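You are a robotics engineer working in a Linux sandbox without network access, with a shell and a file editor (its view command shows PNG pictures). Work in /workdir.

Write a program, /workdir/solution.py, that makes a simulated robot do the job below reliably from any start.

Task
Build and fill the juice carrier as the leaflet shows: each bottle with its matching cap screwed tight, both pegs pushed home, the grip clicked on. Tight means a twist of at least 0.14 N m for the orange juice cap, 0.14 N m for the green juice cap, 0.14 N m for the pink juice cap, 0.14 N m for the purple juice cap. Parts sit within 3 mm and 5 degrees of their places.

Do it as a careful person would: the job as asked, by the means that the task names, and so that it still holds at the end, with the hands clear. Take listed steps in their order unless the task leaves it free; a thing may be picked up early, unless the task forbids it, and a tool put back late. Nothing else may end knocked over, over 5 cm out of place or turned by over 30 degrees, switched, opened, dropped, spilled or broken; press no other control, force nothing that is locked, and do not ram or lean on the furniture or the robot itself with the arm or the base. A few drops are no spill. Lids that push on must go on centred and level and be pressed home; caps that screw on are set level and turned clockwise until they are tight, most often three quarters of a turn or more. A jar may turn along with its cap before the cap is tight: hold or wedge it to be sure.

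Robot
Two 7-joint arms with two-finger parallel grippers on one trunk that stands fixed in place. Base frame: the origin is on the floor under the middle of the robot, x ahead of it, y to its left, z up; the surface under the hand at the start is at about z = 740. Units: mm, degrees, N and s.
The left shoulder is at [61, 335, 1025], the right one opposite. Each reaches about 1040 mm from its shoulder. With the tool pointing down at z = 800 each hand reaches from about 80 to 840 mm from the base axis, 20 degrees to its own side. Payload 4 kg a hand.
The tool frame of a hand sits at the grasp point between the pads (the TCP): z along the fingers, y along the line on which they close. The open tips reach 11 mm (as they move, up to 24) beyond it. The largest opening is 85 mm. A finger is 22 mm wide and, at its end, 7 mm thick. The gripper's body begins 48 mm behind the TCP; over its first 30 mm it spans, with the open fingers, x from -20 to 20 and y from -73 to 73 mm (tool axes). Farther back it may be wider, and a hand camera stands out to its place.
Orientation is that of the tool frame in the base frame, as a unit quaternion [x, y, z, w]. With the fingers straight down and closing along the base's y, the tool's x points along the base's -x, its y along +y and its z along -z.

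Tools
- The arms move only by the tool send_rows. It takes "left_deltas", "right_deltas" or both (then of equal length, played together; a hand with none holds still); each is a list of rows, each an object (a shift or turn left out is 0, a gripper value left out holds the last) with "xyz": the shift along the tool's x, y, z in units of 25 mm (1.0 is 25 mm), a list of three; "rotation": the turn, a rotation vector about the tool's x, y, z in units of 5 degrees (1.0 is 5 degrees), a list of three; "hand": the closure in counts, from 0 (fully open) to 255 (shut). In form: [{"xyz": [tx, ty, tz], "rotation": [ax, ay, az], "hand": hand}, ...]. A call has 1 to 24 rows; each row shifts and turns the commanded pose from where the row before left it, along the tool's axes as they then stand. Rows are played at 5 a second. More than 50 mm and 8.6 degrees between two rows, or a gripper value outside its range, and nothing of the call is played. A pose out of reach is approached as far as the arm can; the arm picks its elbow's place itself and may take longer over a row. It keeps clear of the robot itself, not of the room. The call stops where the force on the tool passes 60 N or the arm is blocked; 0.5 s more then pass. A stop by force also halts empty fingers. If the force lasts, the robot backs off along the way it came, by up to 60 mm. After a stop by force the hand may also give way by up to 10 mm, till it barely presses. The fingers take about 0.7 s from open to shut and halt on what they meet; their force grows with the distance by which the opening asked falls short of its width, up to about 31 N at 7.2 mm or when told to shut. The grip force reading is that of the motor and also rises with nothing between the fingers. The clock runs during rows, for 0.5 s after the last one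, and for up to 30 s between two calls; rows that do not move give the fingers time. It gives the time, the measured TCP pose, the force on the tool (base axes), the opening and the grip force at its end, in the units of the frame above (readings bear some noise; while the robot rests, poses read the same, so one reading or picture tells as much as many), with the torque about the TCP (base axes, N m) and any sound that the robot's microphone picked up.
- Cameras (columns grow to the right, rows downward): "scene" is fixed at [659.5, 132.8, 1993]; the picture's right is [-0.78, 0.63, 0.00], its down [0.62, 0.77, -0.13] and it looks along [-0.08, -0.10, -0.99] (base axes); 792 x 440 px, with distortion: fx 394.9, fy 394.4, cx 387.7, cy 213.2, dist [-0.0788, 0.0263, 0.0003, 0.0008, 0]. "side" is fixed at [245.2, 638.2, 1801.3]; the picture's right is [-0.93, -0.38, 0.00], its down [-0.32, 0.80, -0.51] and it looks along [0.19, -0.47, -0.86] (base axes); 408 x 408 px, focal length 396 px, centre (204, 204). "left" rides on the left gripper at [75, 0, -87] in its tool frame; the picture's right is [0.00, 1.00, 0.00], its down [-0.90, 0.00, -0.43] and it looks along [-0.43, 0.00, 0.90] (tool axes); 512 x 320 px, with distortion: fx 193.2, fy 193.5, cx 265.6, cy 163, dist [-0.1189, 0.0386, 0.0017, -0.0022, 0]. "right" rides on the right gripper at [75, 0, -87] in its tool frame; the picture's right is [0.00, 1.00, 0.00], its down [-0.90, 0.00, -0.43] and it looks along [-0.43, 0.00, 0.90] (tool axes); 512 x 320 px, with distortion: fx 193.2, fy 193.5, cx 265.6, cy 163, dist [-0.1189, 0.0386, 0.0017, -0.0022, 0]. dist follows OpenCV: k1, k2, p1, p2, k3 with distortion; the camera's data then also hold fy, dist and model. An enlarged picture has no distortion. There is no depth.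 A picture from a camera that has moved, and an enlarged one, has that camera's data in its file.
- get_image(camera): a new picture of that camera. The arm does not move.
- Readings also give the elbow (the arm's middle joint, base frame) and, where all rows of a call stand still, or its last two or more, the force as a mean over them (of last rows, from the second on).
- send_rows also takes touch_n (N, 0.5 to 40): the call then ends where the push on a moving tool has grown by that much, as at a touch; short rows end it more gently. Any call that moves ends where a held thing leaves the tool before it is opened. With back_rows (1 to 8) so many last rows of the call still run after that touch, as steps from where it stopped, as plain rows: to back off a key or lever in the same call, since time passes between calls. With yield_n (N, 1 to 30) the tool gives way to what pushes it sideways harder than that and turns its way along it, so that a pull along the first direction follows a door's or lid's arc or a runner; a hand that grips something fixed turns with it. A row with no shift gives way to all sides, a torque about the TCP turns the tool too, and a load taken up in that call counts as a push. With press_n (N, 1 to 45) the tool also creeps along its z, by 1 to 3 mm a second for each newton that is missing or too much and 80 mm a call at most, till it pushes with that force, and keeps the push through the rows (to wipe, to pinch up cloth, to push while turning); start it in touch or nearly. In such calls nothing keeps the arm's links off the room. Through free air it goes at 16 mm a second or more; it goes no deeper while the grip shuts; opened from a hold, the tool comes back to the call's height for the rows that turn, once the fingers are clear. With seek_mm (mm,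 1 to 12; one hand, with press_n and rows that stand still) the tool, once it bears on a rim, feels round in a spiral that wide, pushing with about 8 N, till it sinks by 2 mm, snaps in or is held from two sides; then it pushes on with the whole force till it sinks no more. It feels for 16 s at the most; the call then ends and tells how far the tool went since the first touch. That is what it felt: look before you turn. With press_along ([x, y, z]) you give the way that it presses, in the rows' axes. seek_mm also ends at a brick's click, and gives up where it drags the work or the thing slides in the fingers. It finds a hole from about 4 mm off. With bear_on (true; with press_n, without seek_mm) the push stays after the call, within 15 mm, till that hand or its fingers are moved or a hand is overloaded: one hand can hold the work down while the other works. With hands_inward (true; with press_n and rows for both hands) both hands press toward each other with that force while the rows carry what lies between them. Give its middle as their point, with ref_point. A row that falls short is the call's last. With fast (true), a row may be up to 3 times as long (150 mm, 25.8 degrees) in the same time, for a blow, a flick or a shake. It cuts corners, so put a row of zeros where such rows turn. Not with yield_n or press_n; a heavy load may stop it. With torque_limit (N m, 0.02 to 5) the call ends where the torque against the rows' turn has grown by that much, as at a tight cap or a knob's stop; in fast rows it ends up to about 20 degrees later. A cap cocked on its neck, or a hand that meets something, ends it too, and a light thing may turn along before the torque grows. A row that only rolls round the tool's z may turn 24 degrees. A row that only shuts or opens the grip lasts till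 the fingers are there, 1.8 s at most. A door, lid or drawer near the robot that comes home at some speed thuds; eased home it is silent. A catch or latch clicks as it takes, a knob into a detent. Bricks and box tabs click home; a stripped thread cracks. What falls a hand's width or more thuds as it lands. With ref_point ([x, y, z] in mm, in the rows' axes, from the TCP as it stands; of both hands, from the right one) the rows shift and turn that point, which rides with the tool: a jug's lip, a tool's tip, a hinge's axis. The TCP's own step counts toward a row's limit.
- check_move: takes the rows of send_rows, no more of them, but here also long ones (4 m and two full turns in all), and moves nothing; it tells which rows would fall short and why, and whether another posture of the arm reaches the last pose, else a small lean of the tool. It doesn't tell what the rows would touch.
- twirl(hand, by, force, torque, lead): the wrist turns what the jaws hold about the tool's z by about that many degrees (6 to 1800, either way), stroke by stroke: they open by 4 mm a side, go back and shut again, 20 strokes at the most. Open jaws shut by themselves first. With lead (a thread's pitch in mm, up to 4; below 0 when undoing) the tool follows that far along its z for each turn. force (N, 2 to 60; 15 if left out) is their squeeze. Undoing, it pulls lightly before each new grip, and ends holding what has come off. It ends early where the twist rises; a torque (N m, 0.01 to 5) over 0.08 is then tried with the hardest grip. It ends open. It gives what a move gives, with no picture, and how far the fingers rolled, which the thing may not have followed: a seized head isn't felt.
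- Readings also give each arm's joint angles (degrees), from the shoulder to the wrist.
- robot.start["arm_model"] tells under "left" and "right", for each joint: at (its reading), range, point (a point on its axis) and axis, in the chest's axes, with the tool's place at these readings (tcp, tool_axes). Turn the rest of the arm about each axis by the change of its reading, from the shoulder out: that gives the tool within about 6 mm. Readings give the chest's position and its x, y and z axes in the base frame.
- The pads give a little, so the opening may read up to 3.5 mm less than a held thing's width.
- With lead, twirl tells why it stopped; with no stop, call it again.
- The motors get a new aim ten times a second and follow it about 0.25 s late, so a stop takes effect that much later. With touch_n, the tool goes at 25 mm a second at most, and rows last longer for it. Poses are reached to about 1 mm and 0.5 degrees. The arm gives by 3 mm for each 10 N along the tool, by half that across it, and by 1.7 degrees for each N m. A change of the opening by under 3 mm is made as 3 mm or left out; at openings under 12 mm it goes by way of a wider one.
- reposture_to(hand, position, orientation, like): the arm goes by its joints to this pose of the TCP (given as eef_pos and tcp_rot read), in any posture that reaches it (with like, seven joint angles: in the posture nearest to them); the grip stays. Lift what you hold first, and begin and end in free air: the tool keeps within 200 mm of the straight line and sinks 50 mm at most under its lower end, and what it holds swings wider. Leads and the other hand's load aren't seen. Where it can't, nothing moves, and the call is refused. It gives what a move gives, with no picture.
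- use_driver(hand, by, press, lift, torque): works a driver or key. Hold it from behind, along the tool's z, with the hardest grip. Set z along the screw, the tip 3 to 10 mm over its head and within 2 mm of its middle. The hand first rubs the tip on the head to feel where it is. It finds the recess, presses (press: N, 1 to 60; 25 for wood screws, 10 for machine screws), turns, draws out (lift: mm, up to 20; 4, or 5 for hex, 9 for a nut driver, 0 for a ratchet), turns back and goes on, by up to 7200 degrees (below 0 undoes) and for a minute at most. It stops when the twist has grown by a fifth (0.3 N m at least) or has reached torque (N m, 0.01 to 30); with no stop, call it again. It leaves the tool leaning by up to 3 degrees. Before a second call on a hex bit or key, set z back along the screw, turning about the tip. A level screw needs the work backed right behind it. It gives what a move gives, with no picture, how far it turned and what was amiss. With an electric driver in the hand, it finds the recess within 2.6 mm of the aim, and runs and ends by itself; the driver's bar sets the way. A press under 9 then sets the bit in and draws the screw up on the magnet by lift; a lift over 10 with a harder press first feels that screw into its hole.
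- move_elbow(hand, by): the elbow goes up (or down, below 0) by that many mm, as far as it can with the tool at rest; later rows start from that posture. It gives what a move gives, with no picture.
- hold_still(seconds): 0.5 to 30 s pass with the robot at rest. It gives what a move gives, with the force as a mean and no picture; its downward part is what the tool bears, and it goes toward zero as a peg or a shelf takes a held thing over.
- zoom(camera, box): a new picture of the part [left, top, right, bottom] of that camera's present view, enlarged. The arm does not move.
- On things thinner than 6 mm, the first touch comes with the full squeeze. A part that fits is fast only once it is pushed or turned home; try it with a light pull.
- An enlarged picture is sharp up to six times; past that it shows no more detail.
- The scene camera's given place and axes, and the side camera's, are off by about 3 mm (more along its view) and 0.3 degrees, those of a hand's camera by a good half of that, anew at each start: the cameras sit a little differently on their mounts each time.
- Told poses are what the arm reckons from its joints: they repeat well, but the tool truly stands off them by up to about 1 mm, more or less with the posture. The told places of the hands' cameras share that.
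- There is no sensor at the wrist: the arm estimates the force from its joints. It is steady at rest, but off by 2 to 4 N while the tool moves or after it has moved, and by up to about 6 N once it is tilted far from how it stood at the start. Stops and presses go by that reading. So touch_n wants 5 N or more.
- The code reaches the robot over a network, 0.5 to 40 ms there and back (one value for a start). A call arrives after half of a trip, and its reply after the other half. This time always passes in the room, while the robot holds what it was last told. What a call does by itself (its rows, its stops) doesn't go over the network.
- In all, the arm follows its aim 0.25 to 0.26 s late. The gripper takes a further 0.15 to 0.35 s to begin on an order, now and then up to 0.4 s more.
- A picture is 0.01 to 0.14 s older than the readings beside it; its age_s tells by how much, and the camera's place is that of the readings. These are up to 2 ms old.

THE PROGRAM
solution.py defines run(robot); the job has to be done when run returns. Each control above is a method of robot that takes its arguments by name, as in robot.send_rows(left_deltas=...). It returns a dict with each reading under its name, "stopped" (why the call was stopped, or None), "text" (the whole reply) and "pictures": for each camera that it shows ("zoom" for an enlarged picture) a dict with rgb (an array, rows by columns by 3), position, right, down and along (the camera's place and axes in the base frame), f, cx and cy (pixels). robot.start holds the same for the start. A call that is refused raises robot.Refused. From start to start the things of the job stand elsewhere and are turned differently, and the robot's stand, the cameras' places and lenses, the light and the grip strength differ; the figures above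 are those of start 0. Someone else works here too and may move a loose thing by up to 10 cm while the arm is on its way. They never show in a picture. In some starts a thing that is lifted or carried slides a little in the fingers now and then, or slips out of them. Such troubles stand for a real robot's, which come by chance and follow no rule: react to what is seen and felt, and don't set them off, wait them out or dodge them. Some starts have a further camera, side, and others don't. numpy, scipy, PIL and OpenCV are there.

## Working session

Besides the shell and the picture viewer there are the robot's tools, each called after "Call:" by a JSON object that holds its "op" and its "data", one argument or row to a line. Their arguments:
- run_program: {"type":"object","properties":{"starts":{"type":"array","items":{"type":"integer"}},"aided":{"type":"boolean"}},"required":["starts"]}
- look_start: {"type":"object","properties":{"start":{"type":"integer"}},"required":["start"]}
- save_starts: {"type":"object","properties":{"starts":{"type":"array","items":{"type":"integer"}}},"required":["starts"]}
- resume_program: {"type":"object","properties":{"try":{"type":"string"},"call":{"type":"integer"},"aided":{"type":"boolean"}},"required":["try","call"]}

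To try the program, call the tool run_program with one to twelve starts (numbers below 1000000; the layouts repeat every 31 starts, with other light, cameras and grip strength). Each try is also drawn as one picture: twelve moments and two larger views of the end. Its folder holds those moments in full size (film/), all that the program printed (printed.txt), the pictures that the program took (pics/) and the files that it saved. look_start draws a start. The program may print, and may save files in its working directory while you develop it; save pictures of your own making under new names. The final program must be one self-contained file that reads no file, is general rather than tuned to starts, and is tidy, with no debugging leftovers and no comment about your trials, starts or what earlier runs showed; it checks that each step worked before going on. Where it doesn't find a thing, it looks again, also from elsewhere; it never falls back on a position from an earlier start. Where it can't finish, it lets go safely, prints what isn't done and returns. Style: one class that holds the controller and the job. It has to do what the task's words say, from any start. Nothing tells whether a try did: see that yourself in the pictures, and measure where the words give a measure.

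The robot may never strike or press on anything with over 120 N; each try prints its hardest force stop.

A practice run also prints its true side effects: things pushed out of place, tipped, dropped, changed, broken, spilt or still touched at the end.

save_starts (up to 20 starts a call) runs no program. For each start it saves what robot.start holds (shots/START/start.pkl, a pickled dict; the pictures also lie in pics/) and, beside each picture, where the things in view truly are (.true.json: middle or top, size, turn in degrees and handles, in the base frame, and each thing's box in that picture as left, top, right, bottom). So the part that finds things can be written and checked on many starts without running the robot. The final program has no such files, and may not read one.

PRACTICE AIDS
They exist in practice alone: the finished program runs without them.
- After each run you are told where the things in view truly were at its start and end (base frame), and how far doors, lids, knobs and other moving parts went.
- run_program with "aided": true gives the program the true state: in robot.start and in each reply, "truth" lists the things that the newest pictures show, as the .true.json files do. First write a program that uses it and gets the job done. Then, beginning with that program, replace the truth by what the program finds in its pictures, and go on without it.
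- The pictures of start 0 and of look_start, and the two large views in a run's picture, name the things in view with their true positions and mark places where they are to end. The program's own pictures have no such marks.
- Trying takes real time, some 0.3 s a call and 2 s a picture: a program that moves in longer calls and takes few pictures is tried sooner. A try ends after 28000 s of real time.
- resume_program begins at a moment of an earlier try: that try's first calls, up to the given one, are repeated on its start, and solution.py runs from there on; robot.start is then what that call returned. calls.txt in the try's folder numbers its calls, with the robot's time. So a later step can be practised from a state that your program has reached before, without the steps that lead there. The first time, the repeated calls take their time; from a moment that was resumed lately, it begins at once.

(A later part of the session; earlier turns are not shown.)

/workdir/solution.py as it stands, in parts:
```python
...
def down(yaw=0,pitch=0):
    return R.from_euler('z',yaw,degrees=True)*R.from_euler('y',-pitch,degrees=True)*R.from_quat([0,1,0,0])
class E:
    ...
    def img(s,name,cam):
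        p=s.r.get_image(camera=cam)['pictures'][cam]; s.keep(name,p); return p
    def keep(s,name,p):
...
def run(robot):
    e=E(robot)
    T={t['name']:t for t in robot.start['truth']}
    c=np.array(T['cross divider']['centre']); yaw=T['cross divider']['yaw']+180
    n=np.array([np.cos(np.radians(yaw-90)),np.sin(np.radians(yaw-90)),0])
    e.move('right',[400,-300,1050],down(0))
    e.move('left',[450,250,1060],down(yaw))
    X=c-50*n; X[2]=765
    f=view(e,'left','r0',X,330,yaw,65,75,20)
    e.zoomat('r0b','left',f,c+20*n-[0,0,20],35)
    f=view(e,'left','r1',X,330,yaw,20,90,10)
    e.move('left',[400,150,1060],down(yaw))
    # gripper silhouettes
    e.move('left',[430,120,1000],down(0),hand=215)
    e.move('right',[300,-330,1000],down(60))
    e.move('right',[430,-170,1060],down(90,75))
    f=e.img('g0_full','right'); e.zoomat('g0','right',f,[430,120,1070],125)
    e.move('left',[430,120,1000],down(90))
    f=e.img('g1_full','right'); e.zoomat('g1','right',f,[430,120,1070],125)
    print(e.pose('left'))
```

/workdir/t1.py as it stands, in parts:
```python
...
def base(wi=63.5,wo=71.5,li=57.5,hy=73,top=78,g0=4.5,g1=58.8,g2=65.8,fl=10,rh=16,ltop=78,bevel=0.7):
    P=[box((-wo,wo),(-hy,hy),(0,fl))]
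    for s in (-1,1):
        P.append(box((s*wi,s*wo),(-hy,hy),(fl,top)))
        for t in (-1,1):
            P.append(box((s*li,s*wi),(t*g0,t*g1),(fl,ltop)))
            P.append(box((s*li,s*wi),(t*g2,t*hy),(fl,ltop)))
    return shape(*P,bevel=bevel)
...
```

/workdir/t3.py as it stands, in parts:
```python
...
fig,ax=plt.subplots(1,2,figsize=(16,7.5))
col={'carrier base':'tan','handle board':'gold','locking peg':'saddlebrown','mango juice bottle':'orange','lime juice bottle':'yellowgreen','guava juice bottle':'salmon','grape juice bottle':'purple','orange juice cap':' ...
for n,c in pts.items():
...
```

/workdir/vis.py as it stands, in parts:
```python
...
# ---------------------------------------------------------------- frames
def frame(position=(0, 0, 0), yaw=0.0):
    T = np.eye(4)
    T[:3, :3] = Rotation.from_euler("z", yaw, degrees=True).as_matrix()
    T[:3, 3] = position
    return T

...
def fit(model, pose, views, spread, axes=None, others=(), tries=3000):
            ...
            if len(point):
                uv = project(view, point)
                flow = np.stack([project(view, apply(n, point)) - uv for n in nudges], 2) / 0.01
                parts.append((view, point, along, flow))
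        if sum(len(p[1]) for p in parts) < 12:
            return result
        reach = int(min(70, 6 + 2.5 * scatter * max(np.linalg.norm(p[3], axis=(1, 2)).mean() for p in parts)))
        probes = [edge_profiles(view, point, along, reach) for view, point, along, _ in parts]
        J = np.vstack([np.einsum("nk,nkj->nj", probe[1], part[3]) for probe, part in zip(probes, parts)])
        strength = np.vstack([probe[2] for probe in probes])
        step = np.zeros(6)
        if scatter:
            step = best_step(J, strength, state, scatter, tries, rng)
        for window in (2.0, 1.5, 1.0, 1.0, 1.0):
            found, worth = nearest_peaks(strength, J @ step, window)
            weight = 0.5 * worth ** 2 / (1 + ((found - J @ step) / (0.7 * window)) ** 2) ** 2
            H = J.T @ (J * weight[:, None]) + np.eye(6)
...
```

View /workdir/tmp/a.png

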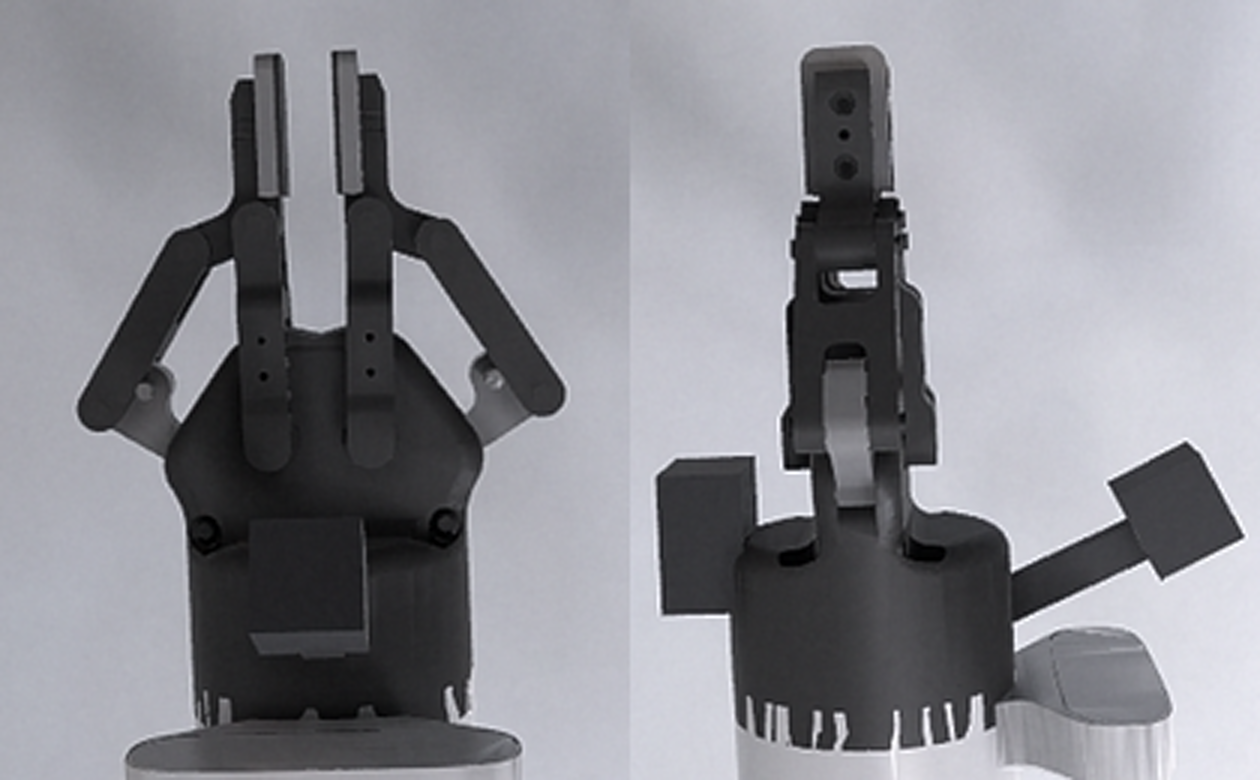

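```bash
mkdir -p /workdir/src && cd /workdir/src && cat > a_core.py <<'EOF'
"""Builds and fills the juice carrier.

Lengths are in mm, angles in degrees, forces in N. A pose is a 4x4 matrix in the robot's base frame.
"""
import itertools

import cv2
import numpy as np
from scipy.optimize import least_squares
from scipy.spatial import ConvexHull
from scipy.spatial.transform import Rotation

X, Y, Z = np.eye(3)
inv, norm = np.linalg.inv, np.linalg.norm


# ------------------------------------------------------------------ poses

def frame(position=(0, 0, 0), yaw=0.0):
    c, s = np.cos(np.radians(yaw)), np.sin(np.radians(yaw))
    return np.array([[c, -s, 0, position[0]], [s, c, 0, position[1]], [0, 0, 1, position[2]], [0, 0, 0, 1]], float)


def turn(rotvec):
    pose = np.eye(4)
    pose[:3, :3] = cv2.Rodrigues(np.radians(np.asarray(rotvec, float)))[0]
    return pose


def apply(pose, points):
    return np.asarray(points, float) @ pose[:3, :3].T + pose[:3, 3]


def place_of(pose):
    return pose[:3, 3]


def yaw_of(pose):
    return np.degrees(np.arctan2(pose[1, 0] - pose[0, 1], pose[0, 0] + pose[1, 1]))


def rotvec_of(pose):
    return Rotation.from_matrix(pose[:3, :3]).as_rotvec(degrees=True)


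def moved(pose, axes, step):
    """The pose after a shift (step[:3]) and a turn (step[3:]) in the given axes."""
    return axes @ frame(step[:3]) @ turn(step[3:]) @ inv(axes) @ pose


def unit(v):
    return v / np.maximum(norm(v, axis=-1, keepdims=True), 1e-9)


def wrap(angle, period=360):
    return (angle + period / 2) % period - period / 2


# ------------------------------------------------------------------ shapes

def box(x, y, z):
    return np.array(list(itertools.product(x, y, z)), float)


def plate(outline, thickness):
    return np.array([(x, y, z) for x, z in outline for y in (-thickness / 2, thickness / 2)], float)


def ring(radius, z, half=0.0, n=24):
    """A circle, or with half > 0 a square with corners of that radius."""
    angle = (np.arange(n) + 0.5) * 2 * np.pi / n
    c, s = np.cos(angle), np.sin(angle)
    r = radius / np.cos(np.pi / n / 1.5)
    return np.c_[r * c + half * np.sign(c), r * s + half * np.sign(s), np.full(n, z)]


def mirrored(*pieces, axis=0):
    return [piece * (1 - 2 * np.eye(3)[axis] * flip) for piece in pieces for flip in (0, 1)]


def hull_edges(hull, spacing):
    """Points along the edges, each with the edge's direction and the normals of its two faces."""
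    rows = []
    for i, neighbours in enumerate(hull.neighbors):
        for j in neighbours[neighbours > i]:
            n1, n2 = hull.equations[i, :3], hull.equations[j, :3]
            if n1 @ n2 < 0.9999:
                a, b = hull.points[np.intersect1d(hull.simplices[i], hull.simplices[j])]
                n = max(1, int(norm(b - a) / spacing))
                rows += [[a + (b - a) * (t + 0.5) / n, unit(b - a), n1, n2] for t in range(n)]
    return np.array(rows)


def hull_skin(hull, spacing):
    """Points all over the surface, about that far apart."""
    points = []
    for a, b, c in hull.points[hull.simplices]:
        n = int(1.5 * max(norm(b - a), norm(c - a)) / spacing) + 1
        u, v = np.triu_indices(n + 1)
        points.append(a + np.outer(u, b - a) / n + np.outer(n - v, c - a) / n)
    points = np.vstack(points)
    return points[np.unique(np.floor(points / spacing), axis=0, return_index=True)[1]]


def shape(*pieces, spacing=3.0, bevel=0.5):
    """A body made of convex pieces, each given by its corner points."""
    hulls = [ConvexHull(piece) for piece in pieces]
    planes = [np.unique(hull.equations.round(5), axis=0) for hull in hulls]
    edges = []
    for k, hull in enumerate(hulls):
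        rows = hull_edges(hull, spacing)
        for other in planes[:k] + planes[k + 1:]:
            rows = rows[(rows[:, 0] @ other[:, :3].T + other[:, 3]).max(1) > 0.4]
        edges.append(rows)
    corners = np.vstack(pieces)
    return {"pieces": pieces, "planes": planes, "edges": np.vstack(edges), "bevel": bevel, "corners": corners,
            "skin": np.vstack([hull_skin(hull, 2 * spacing) for hull in hulls]),
            "bounds": np.array([corners.min(0), corners.max(0)])}


def gripper_boxes(gap):
    """The gripper with its camera and wrist, as boxes (lowest and highest corner) in the tool frame."""
    h = gap / 2
    tip = np.sqrt(57.15 ** 2 - (h - 5.5) ** 2) - 33
    knuckle = 64 + 0.22 * h
    finger = [[(-11, h, tip - 7), (11, h + 7.5, tip)], [(-11, h, tip - 40), (11, h + 14, tip - 7)],
              [(-14, h, tip - 50), (14, min(h + 35, knuckle), tip - 40)],
              [(-18, h, tip - 72), (18, min(h + 46, knuckle), tip - 50)]]
    other = [[(a[0], -b[1], a[2]), (b[0], -a[1], b[2])] for a, b in finger]
    body = [[(-15, -knuckle, -80), (15, knuckle, -48)], [(-20, -43, -100), (20, 43, -48)],
            [(-54, -14, -122), (0, 14, -80)], [(0, -14, -130), (102, 14, -78)],
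            [(-38, -38, -150), (38, 38, -92)], [(0, -45, -172), (80, 45, -140)], [(-44, -44, -355), (44, 44, -140)]]
    return np.array(finger + other + body, float)


def box_distance(points, bounds):
    """Smallest distance from the points to the boxes; below zero where a point is inside."""
    if not len(points):
        return np.inf
    beyond = np.abs(points[:, None] - bounds.mean(1)) - (bounds[:, 1] - bounds[:, 0]) / 2
    return (norm(np.maximum(beyond, 0), axis=2) + np.minimum(beyond.max(2), 0)).min()


# ------------------------------------------------------------------ pictures

def as_view(picture, correction=np.eye(4)):
    """A picture with its camera's pose and with brightness and colour on a logarithmic scale."""
    pose = frame(picture["position"])
    pose[:3, :3] = Rotation.from_matrix(np.c_[picture["right"], picture["down"], picture["along"]]).as_matrix()
    r, g, b = np.log(cv2.GaussianBlur(picture["rgb"].astype(np.float32), (0, 0), 1.0) + 25).transpose(2, 0, 1)
    tones = np.dstack([0.25 * (r + g + b), r - b, 1.2 * g - 0.6 * (r + b)])
    return {**picture, "pose": correction @ pose, "tones": tones, "covers": []}


def project(view, points):
    p = apply(inv(view["pose"]), points)
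    depth = np.maximum(p[..., 2], 1.0)
    x, y = p[..., 0] / depth, p[..., 1] / depth
    if "dist" in view:
        k1, k2, p1, p2, _ = view["dist"]
        r2 = x * x + y * y
        k = 1 + k1 * r2 + k2 * r2 * r2
        x, y = x * k + 2 * p1 * x * y + p2 * (r2 + 2 * x * x), y * k + p1 * (r2 + 2 * y * y) + 2 * p2 * x * y
    return np.stack([view["cx"] + view["f"] * x, view["cy"] + view.get("fy", view["f"]) * y], -1) - 0.5


def sample(image, uv):
    uv = uv.astype(np.float32)
    return cv2.remap(image, uv[..., 0], uv[..., 1], cv2.INTER_LINEAR, borderMode=cv2.BORDER_REPLICATE)


def hidden(points, eye, model, pose):
    """Which of the points the body hides from the eye."""
    back = inv(pose)
    start = apply(back, points)
    way = apply(back, eye) - start
    result = np.zeros(len(points), bool)
    for planes in model["planes"]:
        offset, rate = start @ planes[:, :3].T + planes[:, 3], way @ planes[:, :3].T
        t = -offset / np.where(np.abs(rate) < 1e-9, 1e-9, rate)
        enter = np.where(rate <= -1e-9, t, 0).max(1).clip(0)
        leave = np.where(rate > -1e-9, t, 1).min(1).clip(None, 1)
        result |= enter < leave
    return result


def visible_edges(view, model, pose, others):
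    """Points and directions of the outline and the sharp edges that the picture should show."""
    eye = place_of(view["pose"])
    point = apply(pose, model["edges"][:, 0])
    along, n1, n2 = (model["edges"][:, 1:] @ pose[:3, :3].T).transpose(1, 0, 2)
    sight = unit(eye - point)
    f1, f2, bend = (n1 * sight).sum(1), (n2 * sight).sum(1), (n1 * n2).sum(1)
    outline = f1 * f2 <= 0
    keep = (outline | ((f1 > 0.12) & (f2 > 0.12) & (bend < 0.5))) & (np.abs((along * sight).sum(1)) < 0.95)
    outward = unit(n1 + n2)
    across = unit(np.cross(along, sight))
    across *= np.sign((across * outward).sum(1))[:, None]
    point = point + model["bevel"] * (np.where(outline[:, None], across, outward) - (n1 + n2) / (1 + bend)[:, None])
    point, along, outward = point[keep], along[keep], outward[keep]
    uv = project(view, point)
    height, width = view["rgb"].shape[:2]
    keep = (uv > 3).all(1) & (uv < (width - 4, height - 4)).all(1) & ((point - eye) @ view["pose"][:3, 2] > 20)
    for body, place in [(model, pose), *others, *view["covers"]]:
        keep[keep] = ~hidden(point[keep] + (0.5 * model["bevel"] + 0.3) * outward[keep], eye, body, place)
    return point[keep], along[keep]


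def edge_profiles(view, point, along, reach):
    """Strength of the picture's edges on a line across each model edge, in half pixels."""
    uv = project(view, point)
    tangent = unit(project(view, point + 0.1 * along) - uv)
    normal = tangent[:, ::-1] * (1, -1)
    line = uv[:, None] + np.arange(-reach - 1, reach + 1.1, 0.5)[None, :, None] * normal[:, None]
    tones = sum(sample(view["tones"], line + s * tangent[:, None]) for s in (-2, 0, 2)) / 3
    return uv, normal, norm(tones[:, 4:] - tones[:, :-4], axis=2) / 2


def nearest_peaks(strength, expected, window):
    """Offset (pixels) and worth (0 to 1) of the best edge near the expected offset on each line."""
    middle = strength.shape[1] // 2
    left, centre, right = strength[:, :-2], strength[:, 1:-1], strength[:, 2:]
    offset = (np.arange(1, strength.shape[1] - 1) - middle) / 2
    offset = offset + 0.25 * (left - right) / np.minimum(left - 2 * centre + right, -1e-9)
    worth = np.where((centre >= left) & (centre > right), centre / (centre + 0.03), 0)
    best = (worth * np.exp(-0.5 * ((offset - expected[:, None]) / window).clip(-9, 9) ** 2)).argmax(1)
    rows = np.arange(len(best))
    return np.where(worth[rows, best] > 0, offset[rows, best], middle), worth[rows, best]


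def best_step(flow, strength, state, scatter, rng):
    """Random search, coarse to fine, for the step that puts most model edges on picture edges."""
    pick = rng.permutation(len(flow))[:300]
    flow, worth = flow[pick], (strength / (strength + 0.03))[pick].astype(np.float32)
    middle = worth.shape[1] // 2
    steps = np.vstack([np.zeros(6), 1.2 * scatter * rng.standard_normal((3000, 6))])
    size = scatter * norm(flow, axis=1).mean()
    for shrink in (0.35, 0.17, 0.08, 0.04, 0.02):
        blur = max(0.7, 0.8 * shrink * size)
        table = cv2.GaussianBlur(cv2.dilate(worth, np.ones((1, 2 * int(blur) + 1))), (0, 1), 1.5 * blur)
        table -= table.mean(1, keepdims=True)
        table[:, [0, -1]] = 0
        index = np.rint(middle + 2 * steps @ flow.T).astype(int).clip(0, 2 * middle)
        score = table[np.arange(len(flow)), index].mean(1) - 0.002 * ((steps + state) ** 2).sum(1)
        elite = steps[np.argsort(-score)[:30]]
        steps = np.vstack([elite, np.repeat(elite, 25, 0) + shrink * scatter * rng.standard_normal((750, 6))])
    return elite[0]


def fit(model, pose, views, spread, axes=None, others=()):
    """The pose near the given one at which the model's edges lie on the pictures' edges.

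    spread is the expected error, as shifts and turns in the given axes (the body's own if left out).
    The result's support is the share of the edges that were found.
    """
    axes = pose if axes is None else axes
    spread = np.asarray(spread, float)
    rng = np.random.default_rng(0)
    state = np.zeros(6)
    for scatter in (1.0, 0.3, 0.0, 0.0):
        now = moved(pose, axes, state * spread)
        nudges = [moved(pose, axes, (state + 0.01 * e) * spread) @ inv(now) for e in np.eye(6)]
        parts = []
        for view in views:
            point, along = visible_edges(view, model, now, others)
            if len(point):
                uv = project(view, point)
                flow = np.stack([project(view, apply(nudge, point)) - uv for nudge in nudges], 2) / 0.01
                parts.append((view, point, along, flow))
        if sum(len(part[1]) for part in parts) < 12:
            return {"pose": pose, "support": 0.0, "count": 0, "matches": []}
        reach = int(min(70, 6 + 2.5 * scatter * max(norm(part[3], axis=(1, 2)).mean() for part in parts)))
        probes = [edge_profiles(view, point, along, reach) for view, point, along, _ in parts]
        flow = np.vstack([np.einsum("nk,nkj->nj", probe[1], part[3]) for probe, part in zip(probes, parts)])
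        strength = np.vstack([probe[2] for probe in probes])
        step = best_step(flow, strength, state, scatter, rng) if scatter else np.zeros(6)
        for window in (2.0, 1.5, 1.0, 1.0, 1.0):
            found, worth = nearest_peaks(strength, flow @ step, window)
            weight = 0.5 * worth ** 2 / (1 + ((found - flow @ step) / (0.7 * window)) ** 2) ** 2
            step = np.linalg.solve(flow.T @ (flow * weight[:, None]) + np.eye(6), flow.T @ (weight * found) - state)
        state = state + step
    hit = (np.abs(found - flow @ step) < 1.0) & (worth > 0.25)
    cuts = np.cumsum([len(part[1]) for part in parts])[:-1]
    matches = [(part[0], apply(inv(now), part[1]), probe[0] + f[:, None] * probe[1], probe[1], w)
               for part, probe, f, w in zip(parts, probes, np.split(found, cuts), np.split(weight, cuts))]
    return {"pose": moved(pose, axes, state * spread), "support": hit.mean(), "count": len(hit), "matches": matches}

EOF
cat > c_parts.py <<'EOF'

# ------------------------------------------------------------------ the robot and the kit

TABLE = 740.0
SIDE = {"left": 1, "right": -1}
SHOULDER = np.array([61.0, 335.0, 1025.0])
WRIST = 309.5                  # from the TCP back to the wrist's middle
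ARM_SPAN = (262.0, 724.0)      # from the shoulder to the wrist
EASY_TWIST = 140.0             # the tool's yaw in the middle of the last joint's range, to the arm's own side
DOWN = np.diag([-1.0, 1, -1, 1])

# Each model has its origin in the middle of its underside; boards lie along x.
MODELS = {
    "base": shape(box((-71.5, 71.5), (-72.9, 72.9), (0, 12)), *mirrored(
        box((63.3, 71.5), (-72.9, 72.9), (12, 78)),
        *mirrored(box((57.6, 63.3), (4.3, 58.9), (12, 78)), box((57.6, 63.3), (65.6, 72.9), (12, 78)),
                  box((3.5, 57.6), (4.5, 7.5), (12, 20)), box((3.5, 6.5), (7.5, 59), (12, 20)), axis=1))),
    "slat": shape(box((-63, 63), (-3, 3), (0, 30)), spacing=2.0),
    "divider": shape(box((-58, 58), (-3, 3), (0, 30)), *mirrored(box((4.5, 58), (-3, 3), (30, 60))), spacing=2.0),
    "handle": shape(*mirrored(box((3.5, 63), (-4, 4), (0, 30)),
                              plate([(39, 141), (60.3, 141), (55.4, 164), (39, 164)], 8)),
                    box((-63, 63), (-4, 4), (30, 43.5)), box((-49, 49), (-4, 4), (43.5, 52.5)),
                    plate([(-63, 52.5), (63, 52.5), (63, 128), (60.3, 141), (-60.3, 141), (-63, 128)], 8),
                    plate([(-55.4, 164), (55.4, 164), (51, 185), (-51, 185)], 8)),
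    "peg": shape(box((-8.75, 8.75), (-8, 8), (0, 16)),
                 np.vstack([ring(4, -8.75, n=16), ring(4, -25.5, n=16), ring(2.7, -29.25, n=16)])[:, ::-1] + 8 * Z,
                 spacing=1.5),
    "grip": shape(box((-35, 35), (-8, 8), (0, 20)), spacing=2.0, bevel=1.0),
    "bottle": shape(np.vstack([ring(9.5, 0, 14.5), ring(9.5, 85, 14.5), ring(14.5, 100)]),
                    np.vstack([ring(14.5, 100), ring(14.5, 118)])),
    "cap": shape(np.vstack([ring(18.5, 0, n=48), ring(18.5, 14, n=48)]), spacing=2.0),
    "rack": shape(box((-50, 50), (-160, 60), (0, 12)), *mirrored(
        *[box((0, 40), (y + s * 4, y + s * 9), (12, 22)) for y in range(-140, 1, 35) for s in (-1, 1)],
        *[box((0, 40), (40 + s * 5, 40 + s * 10), (12, 34)) for s in (-1, 1)]), spacing=4.0),
}
SYMMETRY = {"base": 180, "slat": 180, "divider": 180, "handle": 180, "peg": 360, "grip": 180, "bottle": 90, "cap": 30}

# Where the boards stand across the rack.
RACK_SLOTS = {"green slat 1": -140, "plain slat 1": -105, "green slat 2": -70, "plain slat 2": -35,
              "divider": 0, "handle": 40}

# The leaflet's view from above, in the frame of the carrier's base.
CELLS = {"purple": (-32, 33.2), "pink": (32, 33.2), "orange": (-32, -33.2), "green": (32, -33.2)}


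def kind_of(name):
    return next(word for word in name.split() if word in MODELS)


def model_of(name):
    return MODELS[kind_of(name)]


def grasp(point, width, opening, yaw=0, pitch=0, roll=0, inset=7, cost=0.0):
    """A hold with the pads on a point of a thing, that far (inset) from the finger tips.

    At yaw 0 the fingers come from above and close along the thing's y, with the camera on its -x side;
    pitch leans the hand towards +x and roll towards -y.
    """
    tip = gripper_boxes(width)[0, 1, 2]
    pose = frame(point, yaw) @ turn(roll * X) @ turn(pitch * Y) @ DOWN @ frame((inset - tip) * Z)
    return {"pose": pose, "width": width, "opening": opening, "cost": cost + (abs(pitch) / 30) ** 2 + abs(roll) / 5}


def low_grasp(width, opening, yaw, pitch, cost=0.0):
    """A hold on a low thing, with the finger tips just over the table."""
    height = 2.5 + 6 * np.cos(np.radians(pitch)) + 11 * abs(np.sin(np.radians(pitch)))
    return grasp(height * Z, width, opening, yaw, pitch, inset=6, cost=cost)


LEANS = (0, 15, -15, 30, -30, 45, -45)
GRASPS = {
    "base": [grasp((64.5 * side, y, 66), 14, 40, yaw, pitch, inset=14, cost=abs(y) / 40)
             for side in (-1, 1) for y in (0, 28, -28) for yaw in (90, 270) for pitch in LEANS],
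    "slat": [grasp((0, 0, 23), 6, 17, yaw, 0, roll) for yaw in (0, 180) for roll in (0, 5, -5)],
    "divider": [grasp((x, 0, 54), 6, 14, yaw, pitch, roll, inset=6, cost=abs(x) / 60)
                for yaw in (0, 180) for x in (-45, -18, 18, 45) for pitch in LEANS for roll in (0, 6, -6, 12, -12)],
    "handle": [{"pose": frame((0, 0, 174.5), yaw) @ turn(90 * Y) @ turn(spin * Z) @ frame(-14 * Z),
                "width": 21, "opening": 30, "cost": 0.0} for yaw in (90, 270) for spin in (0, 180)],
    "bottle": [grasp((0, 0, 110), 29, 60, yaw, pitch, inset=8) for yaw in range(0, 360, 30) for pitch in LEANS],
    "cap": [low_grasp(37, 62, yaw, 0) for yaw in range(0, 360, 30)],
    "peg": [low_grasp(16, 40, 180, pitch) for pitch in (-28, -36)],
    "grip": [grasp((0, 0, 14), 16, 40, yaw, pitch, inset=6) for yaw in (0, 180) for pitch in LEANS],
}

EOF
```

```text
(no output)
```

```bash
cd /workdir/src && cat > d_arm.py <<'EOF'

def tool_pose(numbers):
    """The tool's pose from six numbers: its place, its lean from straight down (two) and its twist."""
    return frame(numbers[:3]) @ turn((*numbers[3:5], 0)) @ frame(yaw=numbers[5]) @ DOWN


def tool_numbers(hand, pose):
    """The inverse of tool_pose, with the twist inside the range of that hand's last joint."""
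    lean = unit(np.cross(-Z, pose[:3, 2])) * np.degrees(np.arccos(np.clip(-pose[2, 2], -1, 1)))
    middle = EASY_TWIST * SIDE[hand]
    return np.r_[place_of(pose), lean[:2], middle + wrap(yaw_of(turn(-lean) @ pose @ DOWN) - middle)]


def arm_vector(hand, pose):
    return place_of(pose) - WRIST * pose[:3, 2] - SHOULDER * (1, SIDE[hand], 1)


def strain(hand, pose):
    """Zero for a comfortable pose, infinite for one out of reach."""
    span = norm(arm_vector(hand, pose))
    twist = abs(tool_numbers(hand, pose)[5] - EASY_TWIST * SIDE[hand])
    if not ARM_SPAN[0] <= span <= ARM_SPAN[1] or twist > 160:
        return np.inf
    return (max(0, span - 680, 320 - span) / 30) ** 2 + (max(0, twist - 100) / 35) ** 2


def within_reach(hand, pose):
    """The pose, shifted level towards or away from the shoulder as far as is needed."""
    arm = arm_vector(hand, pose)
    level = np.sqrt(max(np.clip(norm(arm), ARM_SPAN[0], ARM_SPAN[1]) ** 2 - arm[2] ** 2, 0))
    return frame(unit(arm * (1, 1, 0)) * (level - norm(arm[:2]))) @ pose


def poses_between(hand, start, end, step=45.0):
    a, b = tool_numbers(hand, start), tool_numbers(hand, end)
    n = int(max(norm((b - a)[:3]) / step, (norm((b - a)[3:5]) + abs(b[5] - a[5])) / 8)) + 1
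    return [tool_pose(a + (b - a) * (k + 1) / n) for k in range(n)]


def rows_along(start, poses):
    steps = [inv(a) @ b for a, b in zip([start, *poses], poses)]
    return [{"xyz": (place_of(s) / 25).tolist(), "rotation": (rotvec_of(s) / 5).tolist()} for s in steps]


def closure(gap):
    return int(np.clip(round((85.1 - gap) * 3), 0, 255))


def finger_cover(gap):
    """The fingers as a body that hides things from the hand's camera."""
    planes = [np.c_[np.r_[np.eye(3), -np.eye(3)], np.r_[-high, low] - 1.5] for low, high in gripper_boxes(gap)[:10]]
    return {"planes": planes}


class Setback(Exception):
    """An attempt has failed in a way that may be tried again."""


class CarrierJob:
    """Controls both arms and does the job."""

    def __init__(self, robot):
        self.robot = robot
        self.reading = dict(robot.start)
        self.table = TABLE
        self.things = {}                                   # pose of each loose thing
        self.built = {}                                    # pose in the base of each part that is in place
        self.held = {hand: None for hand in SIDE}          # name and pose in the tool frame
        self.aim = {hand: self.tool(hand) for hand in SIDE}
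        self.aim_checks = {hand: 1 for hand in SIDE}
        self.lens = {camera: as_view(picture) for camera, picture in robot.start["pictures"].items()}
        self.mount = {hand: inv(self.tool(hand)) @ self.lens[hand]["pose"] for hand in SIDE}
        self.mount_error = {hand: None for hand in SIDE}

    # -------------------------------------------------------------- readings and plain moves

    def call(self, control, **arguments):
        reply = getattr(self.robot, control)(**arguments)
        self.reading.update(reply)
        return reply

    def tool(self, hand):
        pose = frame(self.reading[f"{hand}_eef_pos"])
        pose[:3, :3] = Rotation.from_quat(self.reading[f"{hand}_tcp_rot"]).as_matrix()
        return pose

    def gap(self, hand):
        return self.reading[f"{hand}_finger_gap"]

    def force(self, hand):
        return np.array(self.reading[f"{hand}_wrist_force"], float)

    def reset_aim(self, hand):
        self.aim[hand], self.aim_checks[hand] = self.tool(hand), 1

    def follow(self, hand, poses, gap=None, **options):
        """Moves through the poses. Returns whether the hand got to the last one."""
        for first in range(0, len(poses), 24):
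            part = poses[first:first + 24]
            rows = rows_along(self.aim[hand], part)
            if gap is not None:
                rows[0]["hand"] = closure(gap)
            reply = self.call("send_rows", **{f"{hand}_deltas": rows}, **options)
            self.aim[hand] = part[-1]
            if reply["stopped"]:
                self.reset_aim(hand)
                return False
        error = inv(self.aim[hand]) @ self.tool(hand)
        if norm(place_of(error)) > 4 or norm(rotvec_of(error)) > 2:
            self.reset_aim(hand)
            return False
        if not options and norm(place_of(error)) < 1.5:
            # Rows start from the robot's own aim, which is only known as the mean of where the tool stops.
            self.aim_checks[hand] += 1
            share = 1 / min(self.aim_checks[hand], 8)
            self.aim[hand] = self.aim[hand] @ frame(share * place_of(error)) @ turn(share * rotvec_of(error))
        return True

    def slide(self, hand, goal, step=45.0, **options):
        """A straight move that ends at rest."""
        return self.follow(hand, poses_between(hand, self.aim[hand], goal, step) + [goal], **options)

    def set_gap(self, hand, gap):
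        self.call("send_rows", **{f"{hand}_deltas": [{"hand": closure(gap)}]})

    # -------------------------------------------------------------- the room

    def pose(self, name):
        if name in self.built:
            return self.things["base"] @ self.built[name]
        for hand, load in self.held.items():
            if load and load[0] == name:
                return self.tool(hand) @ load[1]
        return self.things[name]

    def bodies(self, *skipped):
        """Model and pose of everything that stands in the room, but for the named things."""
        names = [name for name in [*self.things, *self.built] if name not in skipped]
        return [(model_of(name), self.pose(name)) for name in names]

    def obstacles(self, *skipped):
        return np.vstack([apply(pose, model["skin"]) for model, pose in self.bodies(*skipped)])

    def clearance(self, tool, gap, points, load=None):
        """Free distance round the gripper, and round what it holds, at that pose."""
        boxes = gripper_boxes(gap)
        lowest = apply(tool, boxes.mean(1))[:, 2] - (boxes[:, 1] - boxes[:, 0]) / 2 @ np.abs(tool[2, :3])
        local = apply(inv(tool), points)
        near = (np.abs(local[:, 0] - 24) < 110) & (np.abs(local[:, 1]) < 105) & (local[:, 2] < 56)
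        result = min(30, lowest.min() - self.table + 8, box_distance(local[near], boxes))
        if load:
            model, pose = model_of(load[0]), tool @ load[1]
            result = min(result, box_distance(apply(inv(pose), points), model["bounds"][None]),
                         apply(pose, model["corners"])[:, 2].min() - self.table + 8)
        return result

    def route(self, hand, goal, gap):
        """The lowest way to the goal that keeps clear of everything: straight, or up, across and down."""
        start, load, points = self.aim[hand], self.held[hand], self.obstacles()[::3]
        margin = min(24, self.clearance(start, gap, points, load), self.clearance(goal, gap, points, load)) - 2
        top = max(start[2, 3], goal[2, 3])
        best = (-np.inf, None)
        for level in (None, *np.arange(top, max(top + 60, 1170), 30)):
            corners = [start, goal]
            if level is not None:
                corners[1:1] = [frame((level - pose[2, 3]) * Z) @ pose for pose in corners]
            corners = [start, *[within_reach(hand, pose) for pose in corners[1:-1]], goal]
            legs = [[within_reach(hand, pose) for pose in poses_between(hand, a, b, 36)[:-1]] + [b, b]
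                    for a, b in zip(corners, corners[1:])]
            poses = sum(legs, [])
            probes = sum([poses_between(hand, a, b, 20) for a, b in zip([start, *poses], poses)], [])
            free = min(self.clearance(pose, gap, points, load) for pose in probes)
            if free > best[0] + 1:
                best = (free, poses)
            if free >= margin:
                break
        return sum([poses_between(hand, a, b) for a, b in zip([start, *best[1]], best[1])], [])

    def travel(self, hand, goal, gap=None):
        if not self.follow(hand, self.route(hand, goal, max(self.gap(hand), gap or 0)), gap):
            if not self.slide(hand, goal):
                raise Setback(f"the {hand} hand did not get to its goal")

    def park(self, hand):
        side = SIDE[hand]
        self.travel(hand, tool_pose([250, 560 * side, 1030, 0, 0, 110 * side]), 85)

    # -------------------------------------------------------------- looking

    def picture(self, camera, points=None, margin=12.0):
        """A new picture, enlarged to the points with that margin (mm) round them."""
        lens = dict(self.lens[camera])
        if camera in SIDE:
            lens["pose"] = self.tool(camera) @ self.mount[camera]
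        size = np.array(lens["rgb"].shape[1::-1])
        picture = None
        if points is not None:
            uv = project(lens, np.vstack([points + margin * d for d in np.r_[np.eye(3), -np.eye(3)]]))
            low, high = uv.min(0).clip(0, size), uv.max(0).clip(0, size)
            half = size / 2 * max(((high - low) / size).max(), 1 / 5)
            if half[0] < 0.45 * size[0]:
                middle = ((low + high) / 2).clip(half, size - half)
                corners = np.r_[middle - half, middle + half].round().astype(int).tolist()
                picture = self.call("zoom", camera=camera, box=corners)["pictures"]["zoom"]
        picture = picture or self.call("get_image", camera=camera)["pictures"][camera]
        if camera not in SIDE:
            return as_view(picture)
        tool, error = self.tool(camera), self.mount_error[camera]
        view = as_view(picture, np.eye(4) if error is None else tool @ error @ inv(tool))
        view["covers"] = [(finger_cover(self.gap(camera)), tool)]
        return view

    def corners(self, *names):
        return np.vstack([apply(self.pose(name), model_of(name)["corners"]) for name in names])

    def refine(self, name, view, shift, angle):
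        """Fits a standing thing to a picture, up to about that shift and turn from where it is thought to be."""
        spread = (shift, shift, 0.7, 0.05, 0.05, 0.01 if kind_of(name) == "cap" else angle)
        loads = [(model_of(load[0]), self.pose(load[0])) for load in self.held.values() if load]
        result = fit(model_of(name), self.pose(name), [view], spread, others=self.bodies(name) + loads)
        self.seen(name, view, result)
        return result

    def calibrate(self, hand):
        """Finds how the hand's camera sits on its mount, from views of the base from all round."""
        shots = []
        for twist, height in ((-100, 170), (0, 215), (100, 170)):
            place = place_of(self.pose("base")) + height * Z
            self.travel(hand, tool_pose([*place, 0, 0, (EASY_TWIST + twist) * SIDE[hand]]), 85)
            view = self.picture(hand, self.corners("base"))
            rough = self.refine("base", view, 4, 2)
            result = fit(MODELS["base"], rough["pose"], [view], (1, 1, 1, 0.4, 0.4, 0.4), view["pose"])
            self.seen("base", view, result)
            if result["support"] < 0.35:
                raise Setback("the base is not where it should be")
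            shots.append((self.tool(hand), *result["matches"][0]))
        base, camera = self.pose("base"), frame(place_of(self.mount[hand]))

        def unpack(v):
            return moved(np.eye(4), camera, v[:6]), base @ frame(v[6:9], v[9])

        def residuals(v):
            error, pose = unpack(v)
            parts = [np.r_[v[:6], v[8]] / (2, 2, 2, 0.3, 0.3, 0.3, 1)]
            for tool, view, points, uv, normal, weight in shots:
                shown = project({**view, "pose": tool @ error @ inv(tool) @ view["pose"]}, apply(pose, points))
                parts.append(((shown - uv) * normal).sum(1) * np.sqrt(weight))
            return np.concatenate(parts)

        solution = least_squares(residuals, np.zeros(10))
        self.mount_error[hand], self.things["base"] = unpack(solution.x)
        print("calibrated", hand, solution.x.round(2), np.sqrt(np.mean(solution.fun ** 2)).round(3))

    def seen(self, name, view, result):
        pass

EOF
cat > e_job.py <<'EOF'
    # -------------------------------------------------------------- picking and placing

    def choose(self, name, goals, grasps, rise=20.0, hands=SIDE):
        """The best hand, grasp and goal to take a thing from where it is to one of the goals, or None."""
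        pose, points = self.pose(name), self.obstacles(name)
        options = []
        for hand, hold in itertools.product(hands, grasps):
            tool = pose @ hold["pose"]
            cost = hold["cost"] + max(strain(hand, tool), strain(hand, frame(25 * Z) @ tool))
            if cost < np.inf:
                for goal in goals:
                    tool = goal @ hold["pose"]
                    total = cost + max(strain(hand, tool), strain(hand, frame(rise * Z) @ tool))
                    options += [(total, hand, hold, goal)] * int(total < np.inf)
        best, known = (np.inf, None), {}

        def crowding(place, hold):
            key = (id(place), id(hold))
            if key not in known:
                tool = place @ hold["pose"]
                free = min(self.clearance(tool @ frame(-back * Z), hold["opening"], points) for back in (0, 20, 45))
                known[key] = np.inf if free < 0.5 else 3 * max(0, 1 - free / 9) ** 2
            return known[key]

        for cost, hand, hold, goal in sorted(options, key=lambda option: option[0]):
            if cost >= best[0]:
                break
            cost += crowding(pose, hold)
            if cost < best[0]:
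                cost += crowding(goal, hold)
            if cost < best[0]:
                best = (cost, (hand, hold, goal))
        return best[1]

    def take(self, hand, name, hold, lift=25.0):
        """Looks at a thing from close by, grips it and lifts it."""
        kind = kind_of(name)
        self.travel(hand, within_reach(hand, self.pose(name) @ hold["pose"] @ frame(-85 * Z)), 85)
        view = self.picture(hand, self.corners(name), 20)
        result = self.refine(name, view, 3, 3)
        if result["support"] < 0.3:
            raise Setback(f"the {name} is not where it was")
        pose = self.things[name] = result["pose"]
        tool = pose @ hold["pose"]
        self.slide(hand, tool @ frame(-40 * Z), gap=hold["opening"])
        if not self.slide(hand, tool, 10, touch_n=8):
            raise Setback(f"the fingers met something beside the {name}")
        self.set_gap(hand, 0)
        print("gripped", name, self.gap(hand), self.force(hand), (inv(tool) @ self.tool(hand))[:3, 3].round(1))
        if not -4.5 < self.gap(hand) - hold["width"] < 3:
            raise Setback(f"the fingers missed the {name}")
        along = place_of(inv(tool) @ self.tool(hand)) * (1, 0, 1)
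        self.held[hand] = (name, frame(-along) @ inv(hold["pose"]))
        del self.things[name]
        self.slide(hand, frame(lift * Z) @ self.aim[hand], 10)
        print("lifted", name, self.gap(hand), self.force(hand))

    def let_go(self, hand, opening, back=45.0):
        """Opens the fingers and draws them back."""
        name = self.held[hand][0]
        self.things[name] = self.pose(name)
        self.held[hand] = None
        self.set_gap(hand, opening)
        self.slide(hand, within_reach(hand, self.aim[hand] @ frame(-back * Z)), 20)

    def carry(self, hand, goal):
        """Takes the held thing to that pose."""
        self.travel(hand, goal @ inv(self.held[hand][1]))

    def lower(self, hand, goal, step=5.0, touch=6.0):
        """Moves the held thing straight to that pose, or till it touches. Returns how far it is short."""
        tool = goal @ inv(self.held[hand][1])
        way = unit(place_of(tool) - place_of(self.aim[hand]))
        self.slide(hand, tool, step, touch_n=touch)
        print("  lower", self.reading["stopped"], (place_of(tool) - place_of(self.tool(hand))).round(1), self.force(hand))
        return (place_of(tool) - place_of(self.tool(hand))) @ way

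    def relocate(self, name, goals, grasps):
        """Sets a thing down at one of the goals on the table."""
        choice = self.choose(name, goals, grasps)
        if not choice:
            raise Setback(f"there is no way to move the {name}")
        hand, hold, goal = choice
        self.take(hand, name, hold)
        self.carry(hand, frame(15 * Z) @ goal)
        self.lower(hand, frame(-2 * Z) @ goal)
        self.let_go(hand, hold["opening"])
        self.things[name] = frame((*place_of(self.things[name])[:2], self.table), yaw_of(self.things[name]))
        return hand

    def check_load(self, hand, view, shift=1.5, angle=2.0):
        """Fits the held thing to a picture: it may have slid or swung between the pads."""
        name = self.held[hand][0]
        result = fit(model_of(name), self.pose(name), [view], (shift, 0.4, shift, 0.4, angle, 0.4),
                     self.tool(hand), self.bodies())
        self.seen(name, view, result)
        self.held[hand] = (name, inv(self.tool(hand)) @ result["pose"])

    def seats(self, name, seat):
        return [self.pose("base") @ seat @ frame(yaw=yaw) for yaw in range(0, 360, SYMMETRY[kind_of(name)])]

    def line_up(self, hand, seat):
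        """Brings the held part to a pose given in the base's frame, by sight."""
        name = self.held[hand][0]
        for _ in range(3):
            view = self.picture(hand, self.corners(name, "base"), 3)
            self.things["base"] = self.refine("base", view, 1.5, 1)["pose"]
            self.check_load(hand, view)
            goal = self.pose("base") @ seat
            error = inv(goal) @ self.pose(name)
            print("  error", place_of(error).round(2), rotvec_of(error).round(2))
            self.slide(hand, goal @ inv(self.held[hand][1]))
            if norm(place_of(error)) < 2 and norm(rotvec_of(error)) < 1:
                break

    def insert_board(self, name, seat, mouth, lift=25.0):
        hand, hold, goal = self.choose(name, self.seats(name, seat), GRASPS[kind_of(name)], mouth + 8, ["left"])
        seat = inv(self.pose("base")) @ goal
        self.take(hand, name, hold, lift)
        self.carry(hand, frame((mouth + 14) * Z) @ goal)
        self.line_up(hand, frame((mouth + 4) * Z) @ seat)
        short = self.lower(hand, self.pose("base") @ frame(-1 * Z) @ seat)
        self.let_go(hand, hold["opening"], 70)
        del self.things[name]
        self.built[name] = seat

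    def place_base(self):
        points = self.obstacles("base")
        room = np.array([[(-100, -90, 0), (100, 90, 40)], [(-105, -140, 60), (105, 140, 300)]], float)
        spots = [frame((x, y, self.table), 90) for x in range(390, 540, 20) for y in range(-100, 81, 20)]
        spot = min(spots, key=lambda spot: norm(place_of(spot)[:2] - (430, 0))
                   + 100 * max(0, 10 - box_distance(apply(inv(spot), points), room)))
        print("spot", place_of(spot), box_distance(apply(inv(spot), points), room))
        return self.relocate("base", [spot, spot @ frame(yaw=180)], GRASPS["base"])

EOF
cat > dev.py <<'EOF'

# ================================================================== development only
import pickle, os, time
TRUE = {"carrier base": "base", "cross divider": "divider", "handle board": "handle", "mango juice bottle": "orange bottle",
        "lime juice bottle": "green bottle", "guava juice bottle": "pink bottle", "grape juice bottle": "purple bottle",
        "orange juice cap": "orange cap", "green juice cap": "green cap", "pink juice cap": "pink cap", "purple juice cap": "purple cap"}

def true_pose(t):
    pose = frame(t["centre"], t["yaw"]) @ frame((10.25 * (t["name"] == "locking peg"), 0, -t["size"][2] / 2))
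    return pose

class Dev(CarrierJob):
    n = 0
    ncalls = 0
    def call(self, control, **a):
        self.ncalls += 1
        return super().call(control, **a)

    def aided_survey(self):
        truth = self.call("get_image", camera="scene")["truth"]
        d = next(t for t in truth if t["name"] == "cross divider")
        rack = self.things["rack"] = frame((*d["centre"][:2], TABLE), d["yaw"])
        for name, y in RACK_SLOTS.items():
            self.things[name] = rack @ frame((0, y, 12))
        k = 0
        for t in truth:
            if t["name"] == "locking peg":
                k += 1; self.things[f"peg {k}"] = true_pose(t)
            elif t["name"] in TRUE and TRUE[t["name"]] not in self.things:
                self.things[TRUE[t["name"]]] = true_pose(t)

    def seen(self, name, view, res):
        im = cv2.resize(view["rgb"], None, fx=2, fy=2, interpolation=cv2.INTER_CUBIC).copy()
        for v, P, uv, n, w in res["matches"]:
            if v is view:
                q = project(view, apply(res["pose"], P))
                for a, b, nn, ww in zip(q, uv, n, w):
                    ok = abs((a - b) @ nn) < 1 and ww > 0.01
                    cv2.circle(im, tuple(int(round(t * 16)) for t in (a + 0.5) * 2 - 0.5), 18, (0, 255, 255) if ok else (255, 0, 0), -1, cv2.LINE_AA, 4)
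        self.n += 1
        cv2.imwrite(f"f{self.n:03d}_{name.replace(' ', '_')}.jpg", im[:, :, ::-1])
        try: old = self.pose(name)
        except KeyError: old = res["pose"]
        d = inv(old) @ res["pose"]
        with open(f"f{self.n:03d}.pkl", "wb") as f:
            pickle.dump({"name": name, "view": {k: v for k, v in view.items() if k != "tones"}, "old": old, "new": res["pose"], "state": self.state()}, f)
        print(f"  f{self.n:03d} {name}: sup {res['support']:.2f}/{res['count']} at {place_of(res['pose']).round(1)} yaw {yaw_of(res['pose']):.1f} d {place_of(d).round(1)} {rotvec_of(d).round(1)}")

    def state(self):
        s = {k: v for k, v in self.__dict__.items() if k not in ("robot", "lens")}
        s["reading"] = {k: v for k, v in self.reading.items() if k != "pictures"}
        s["lens"] = {c: {**{k: v for k, v in l.items() if k not in ("tones", "rgb")}, "rgb": np.zeros(l["rgb"].shape[:2] + (0,))} for c, l in self.lens.items()}
        return s

    def mark(self, label):
        print(f"== {label} call {self.ncalls} clock {self.reading['clock']}")
        with open(f"state_{self.ncalls}.pkl", "wb") as f:
            pickle.dump(self.state(), f)

def resume(robot, path):
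    job = Dev.__new__(Dev)
    job.__dict__.update(pickle.load(open(path, "rb")))
    job.robot = robot
    job.reading.update(robot.start)
    return job

EOF
cat > x.py <<'EOF'
def run(robot):
    j = Dev(robot)
    j.aided_survey()
    j.park("left"); j.park("right")
    j.aided_survey()
    j.mark("survey")
    hand = j.place_base()
    j.mark("base")
    if hand == "left": j.park("left")
    j.calibrate("right"); j.park("right"); j.calibrate("left")
    j.mark("calibrated")
    for name, y, z in (("plain slat 1", 62.25, 12), ("plain slat 2", -62.25, 12), ("green slat 1", 62.25, 42), ("green slat 2", -62.25, 42)):
        j.insert_board(name, frame((0, y, z)), 78 - z)
        j.mark(name)
    j.insert_board("divider", frame((0, 0, 12), 90), 62)
    j.mark("divider")
    j.park("left")
EOF
cat > ../build.sh <<'EOF'
#!/bin/bash
# build.sh [tail files]: joins the sources into solution.py
cd /workdir/src && cat a_core.py $(ls b_*.py 2>/dev/null) c_parts.py d_arm.py e_job.py "$@" > ../solution.py && cd .. && python3 -c "
import time; t=time.time(); import solution; print('ok', round(time.time()-t,1))"
EOF
chmod +x ../build.sh && ../build.sh dev.py x.py
```

```text
ok 1.2
```

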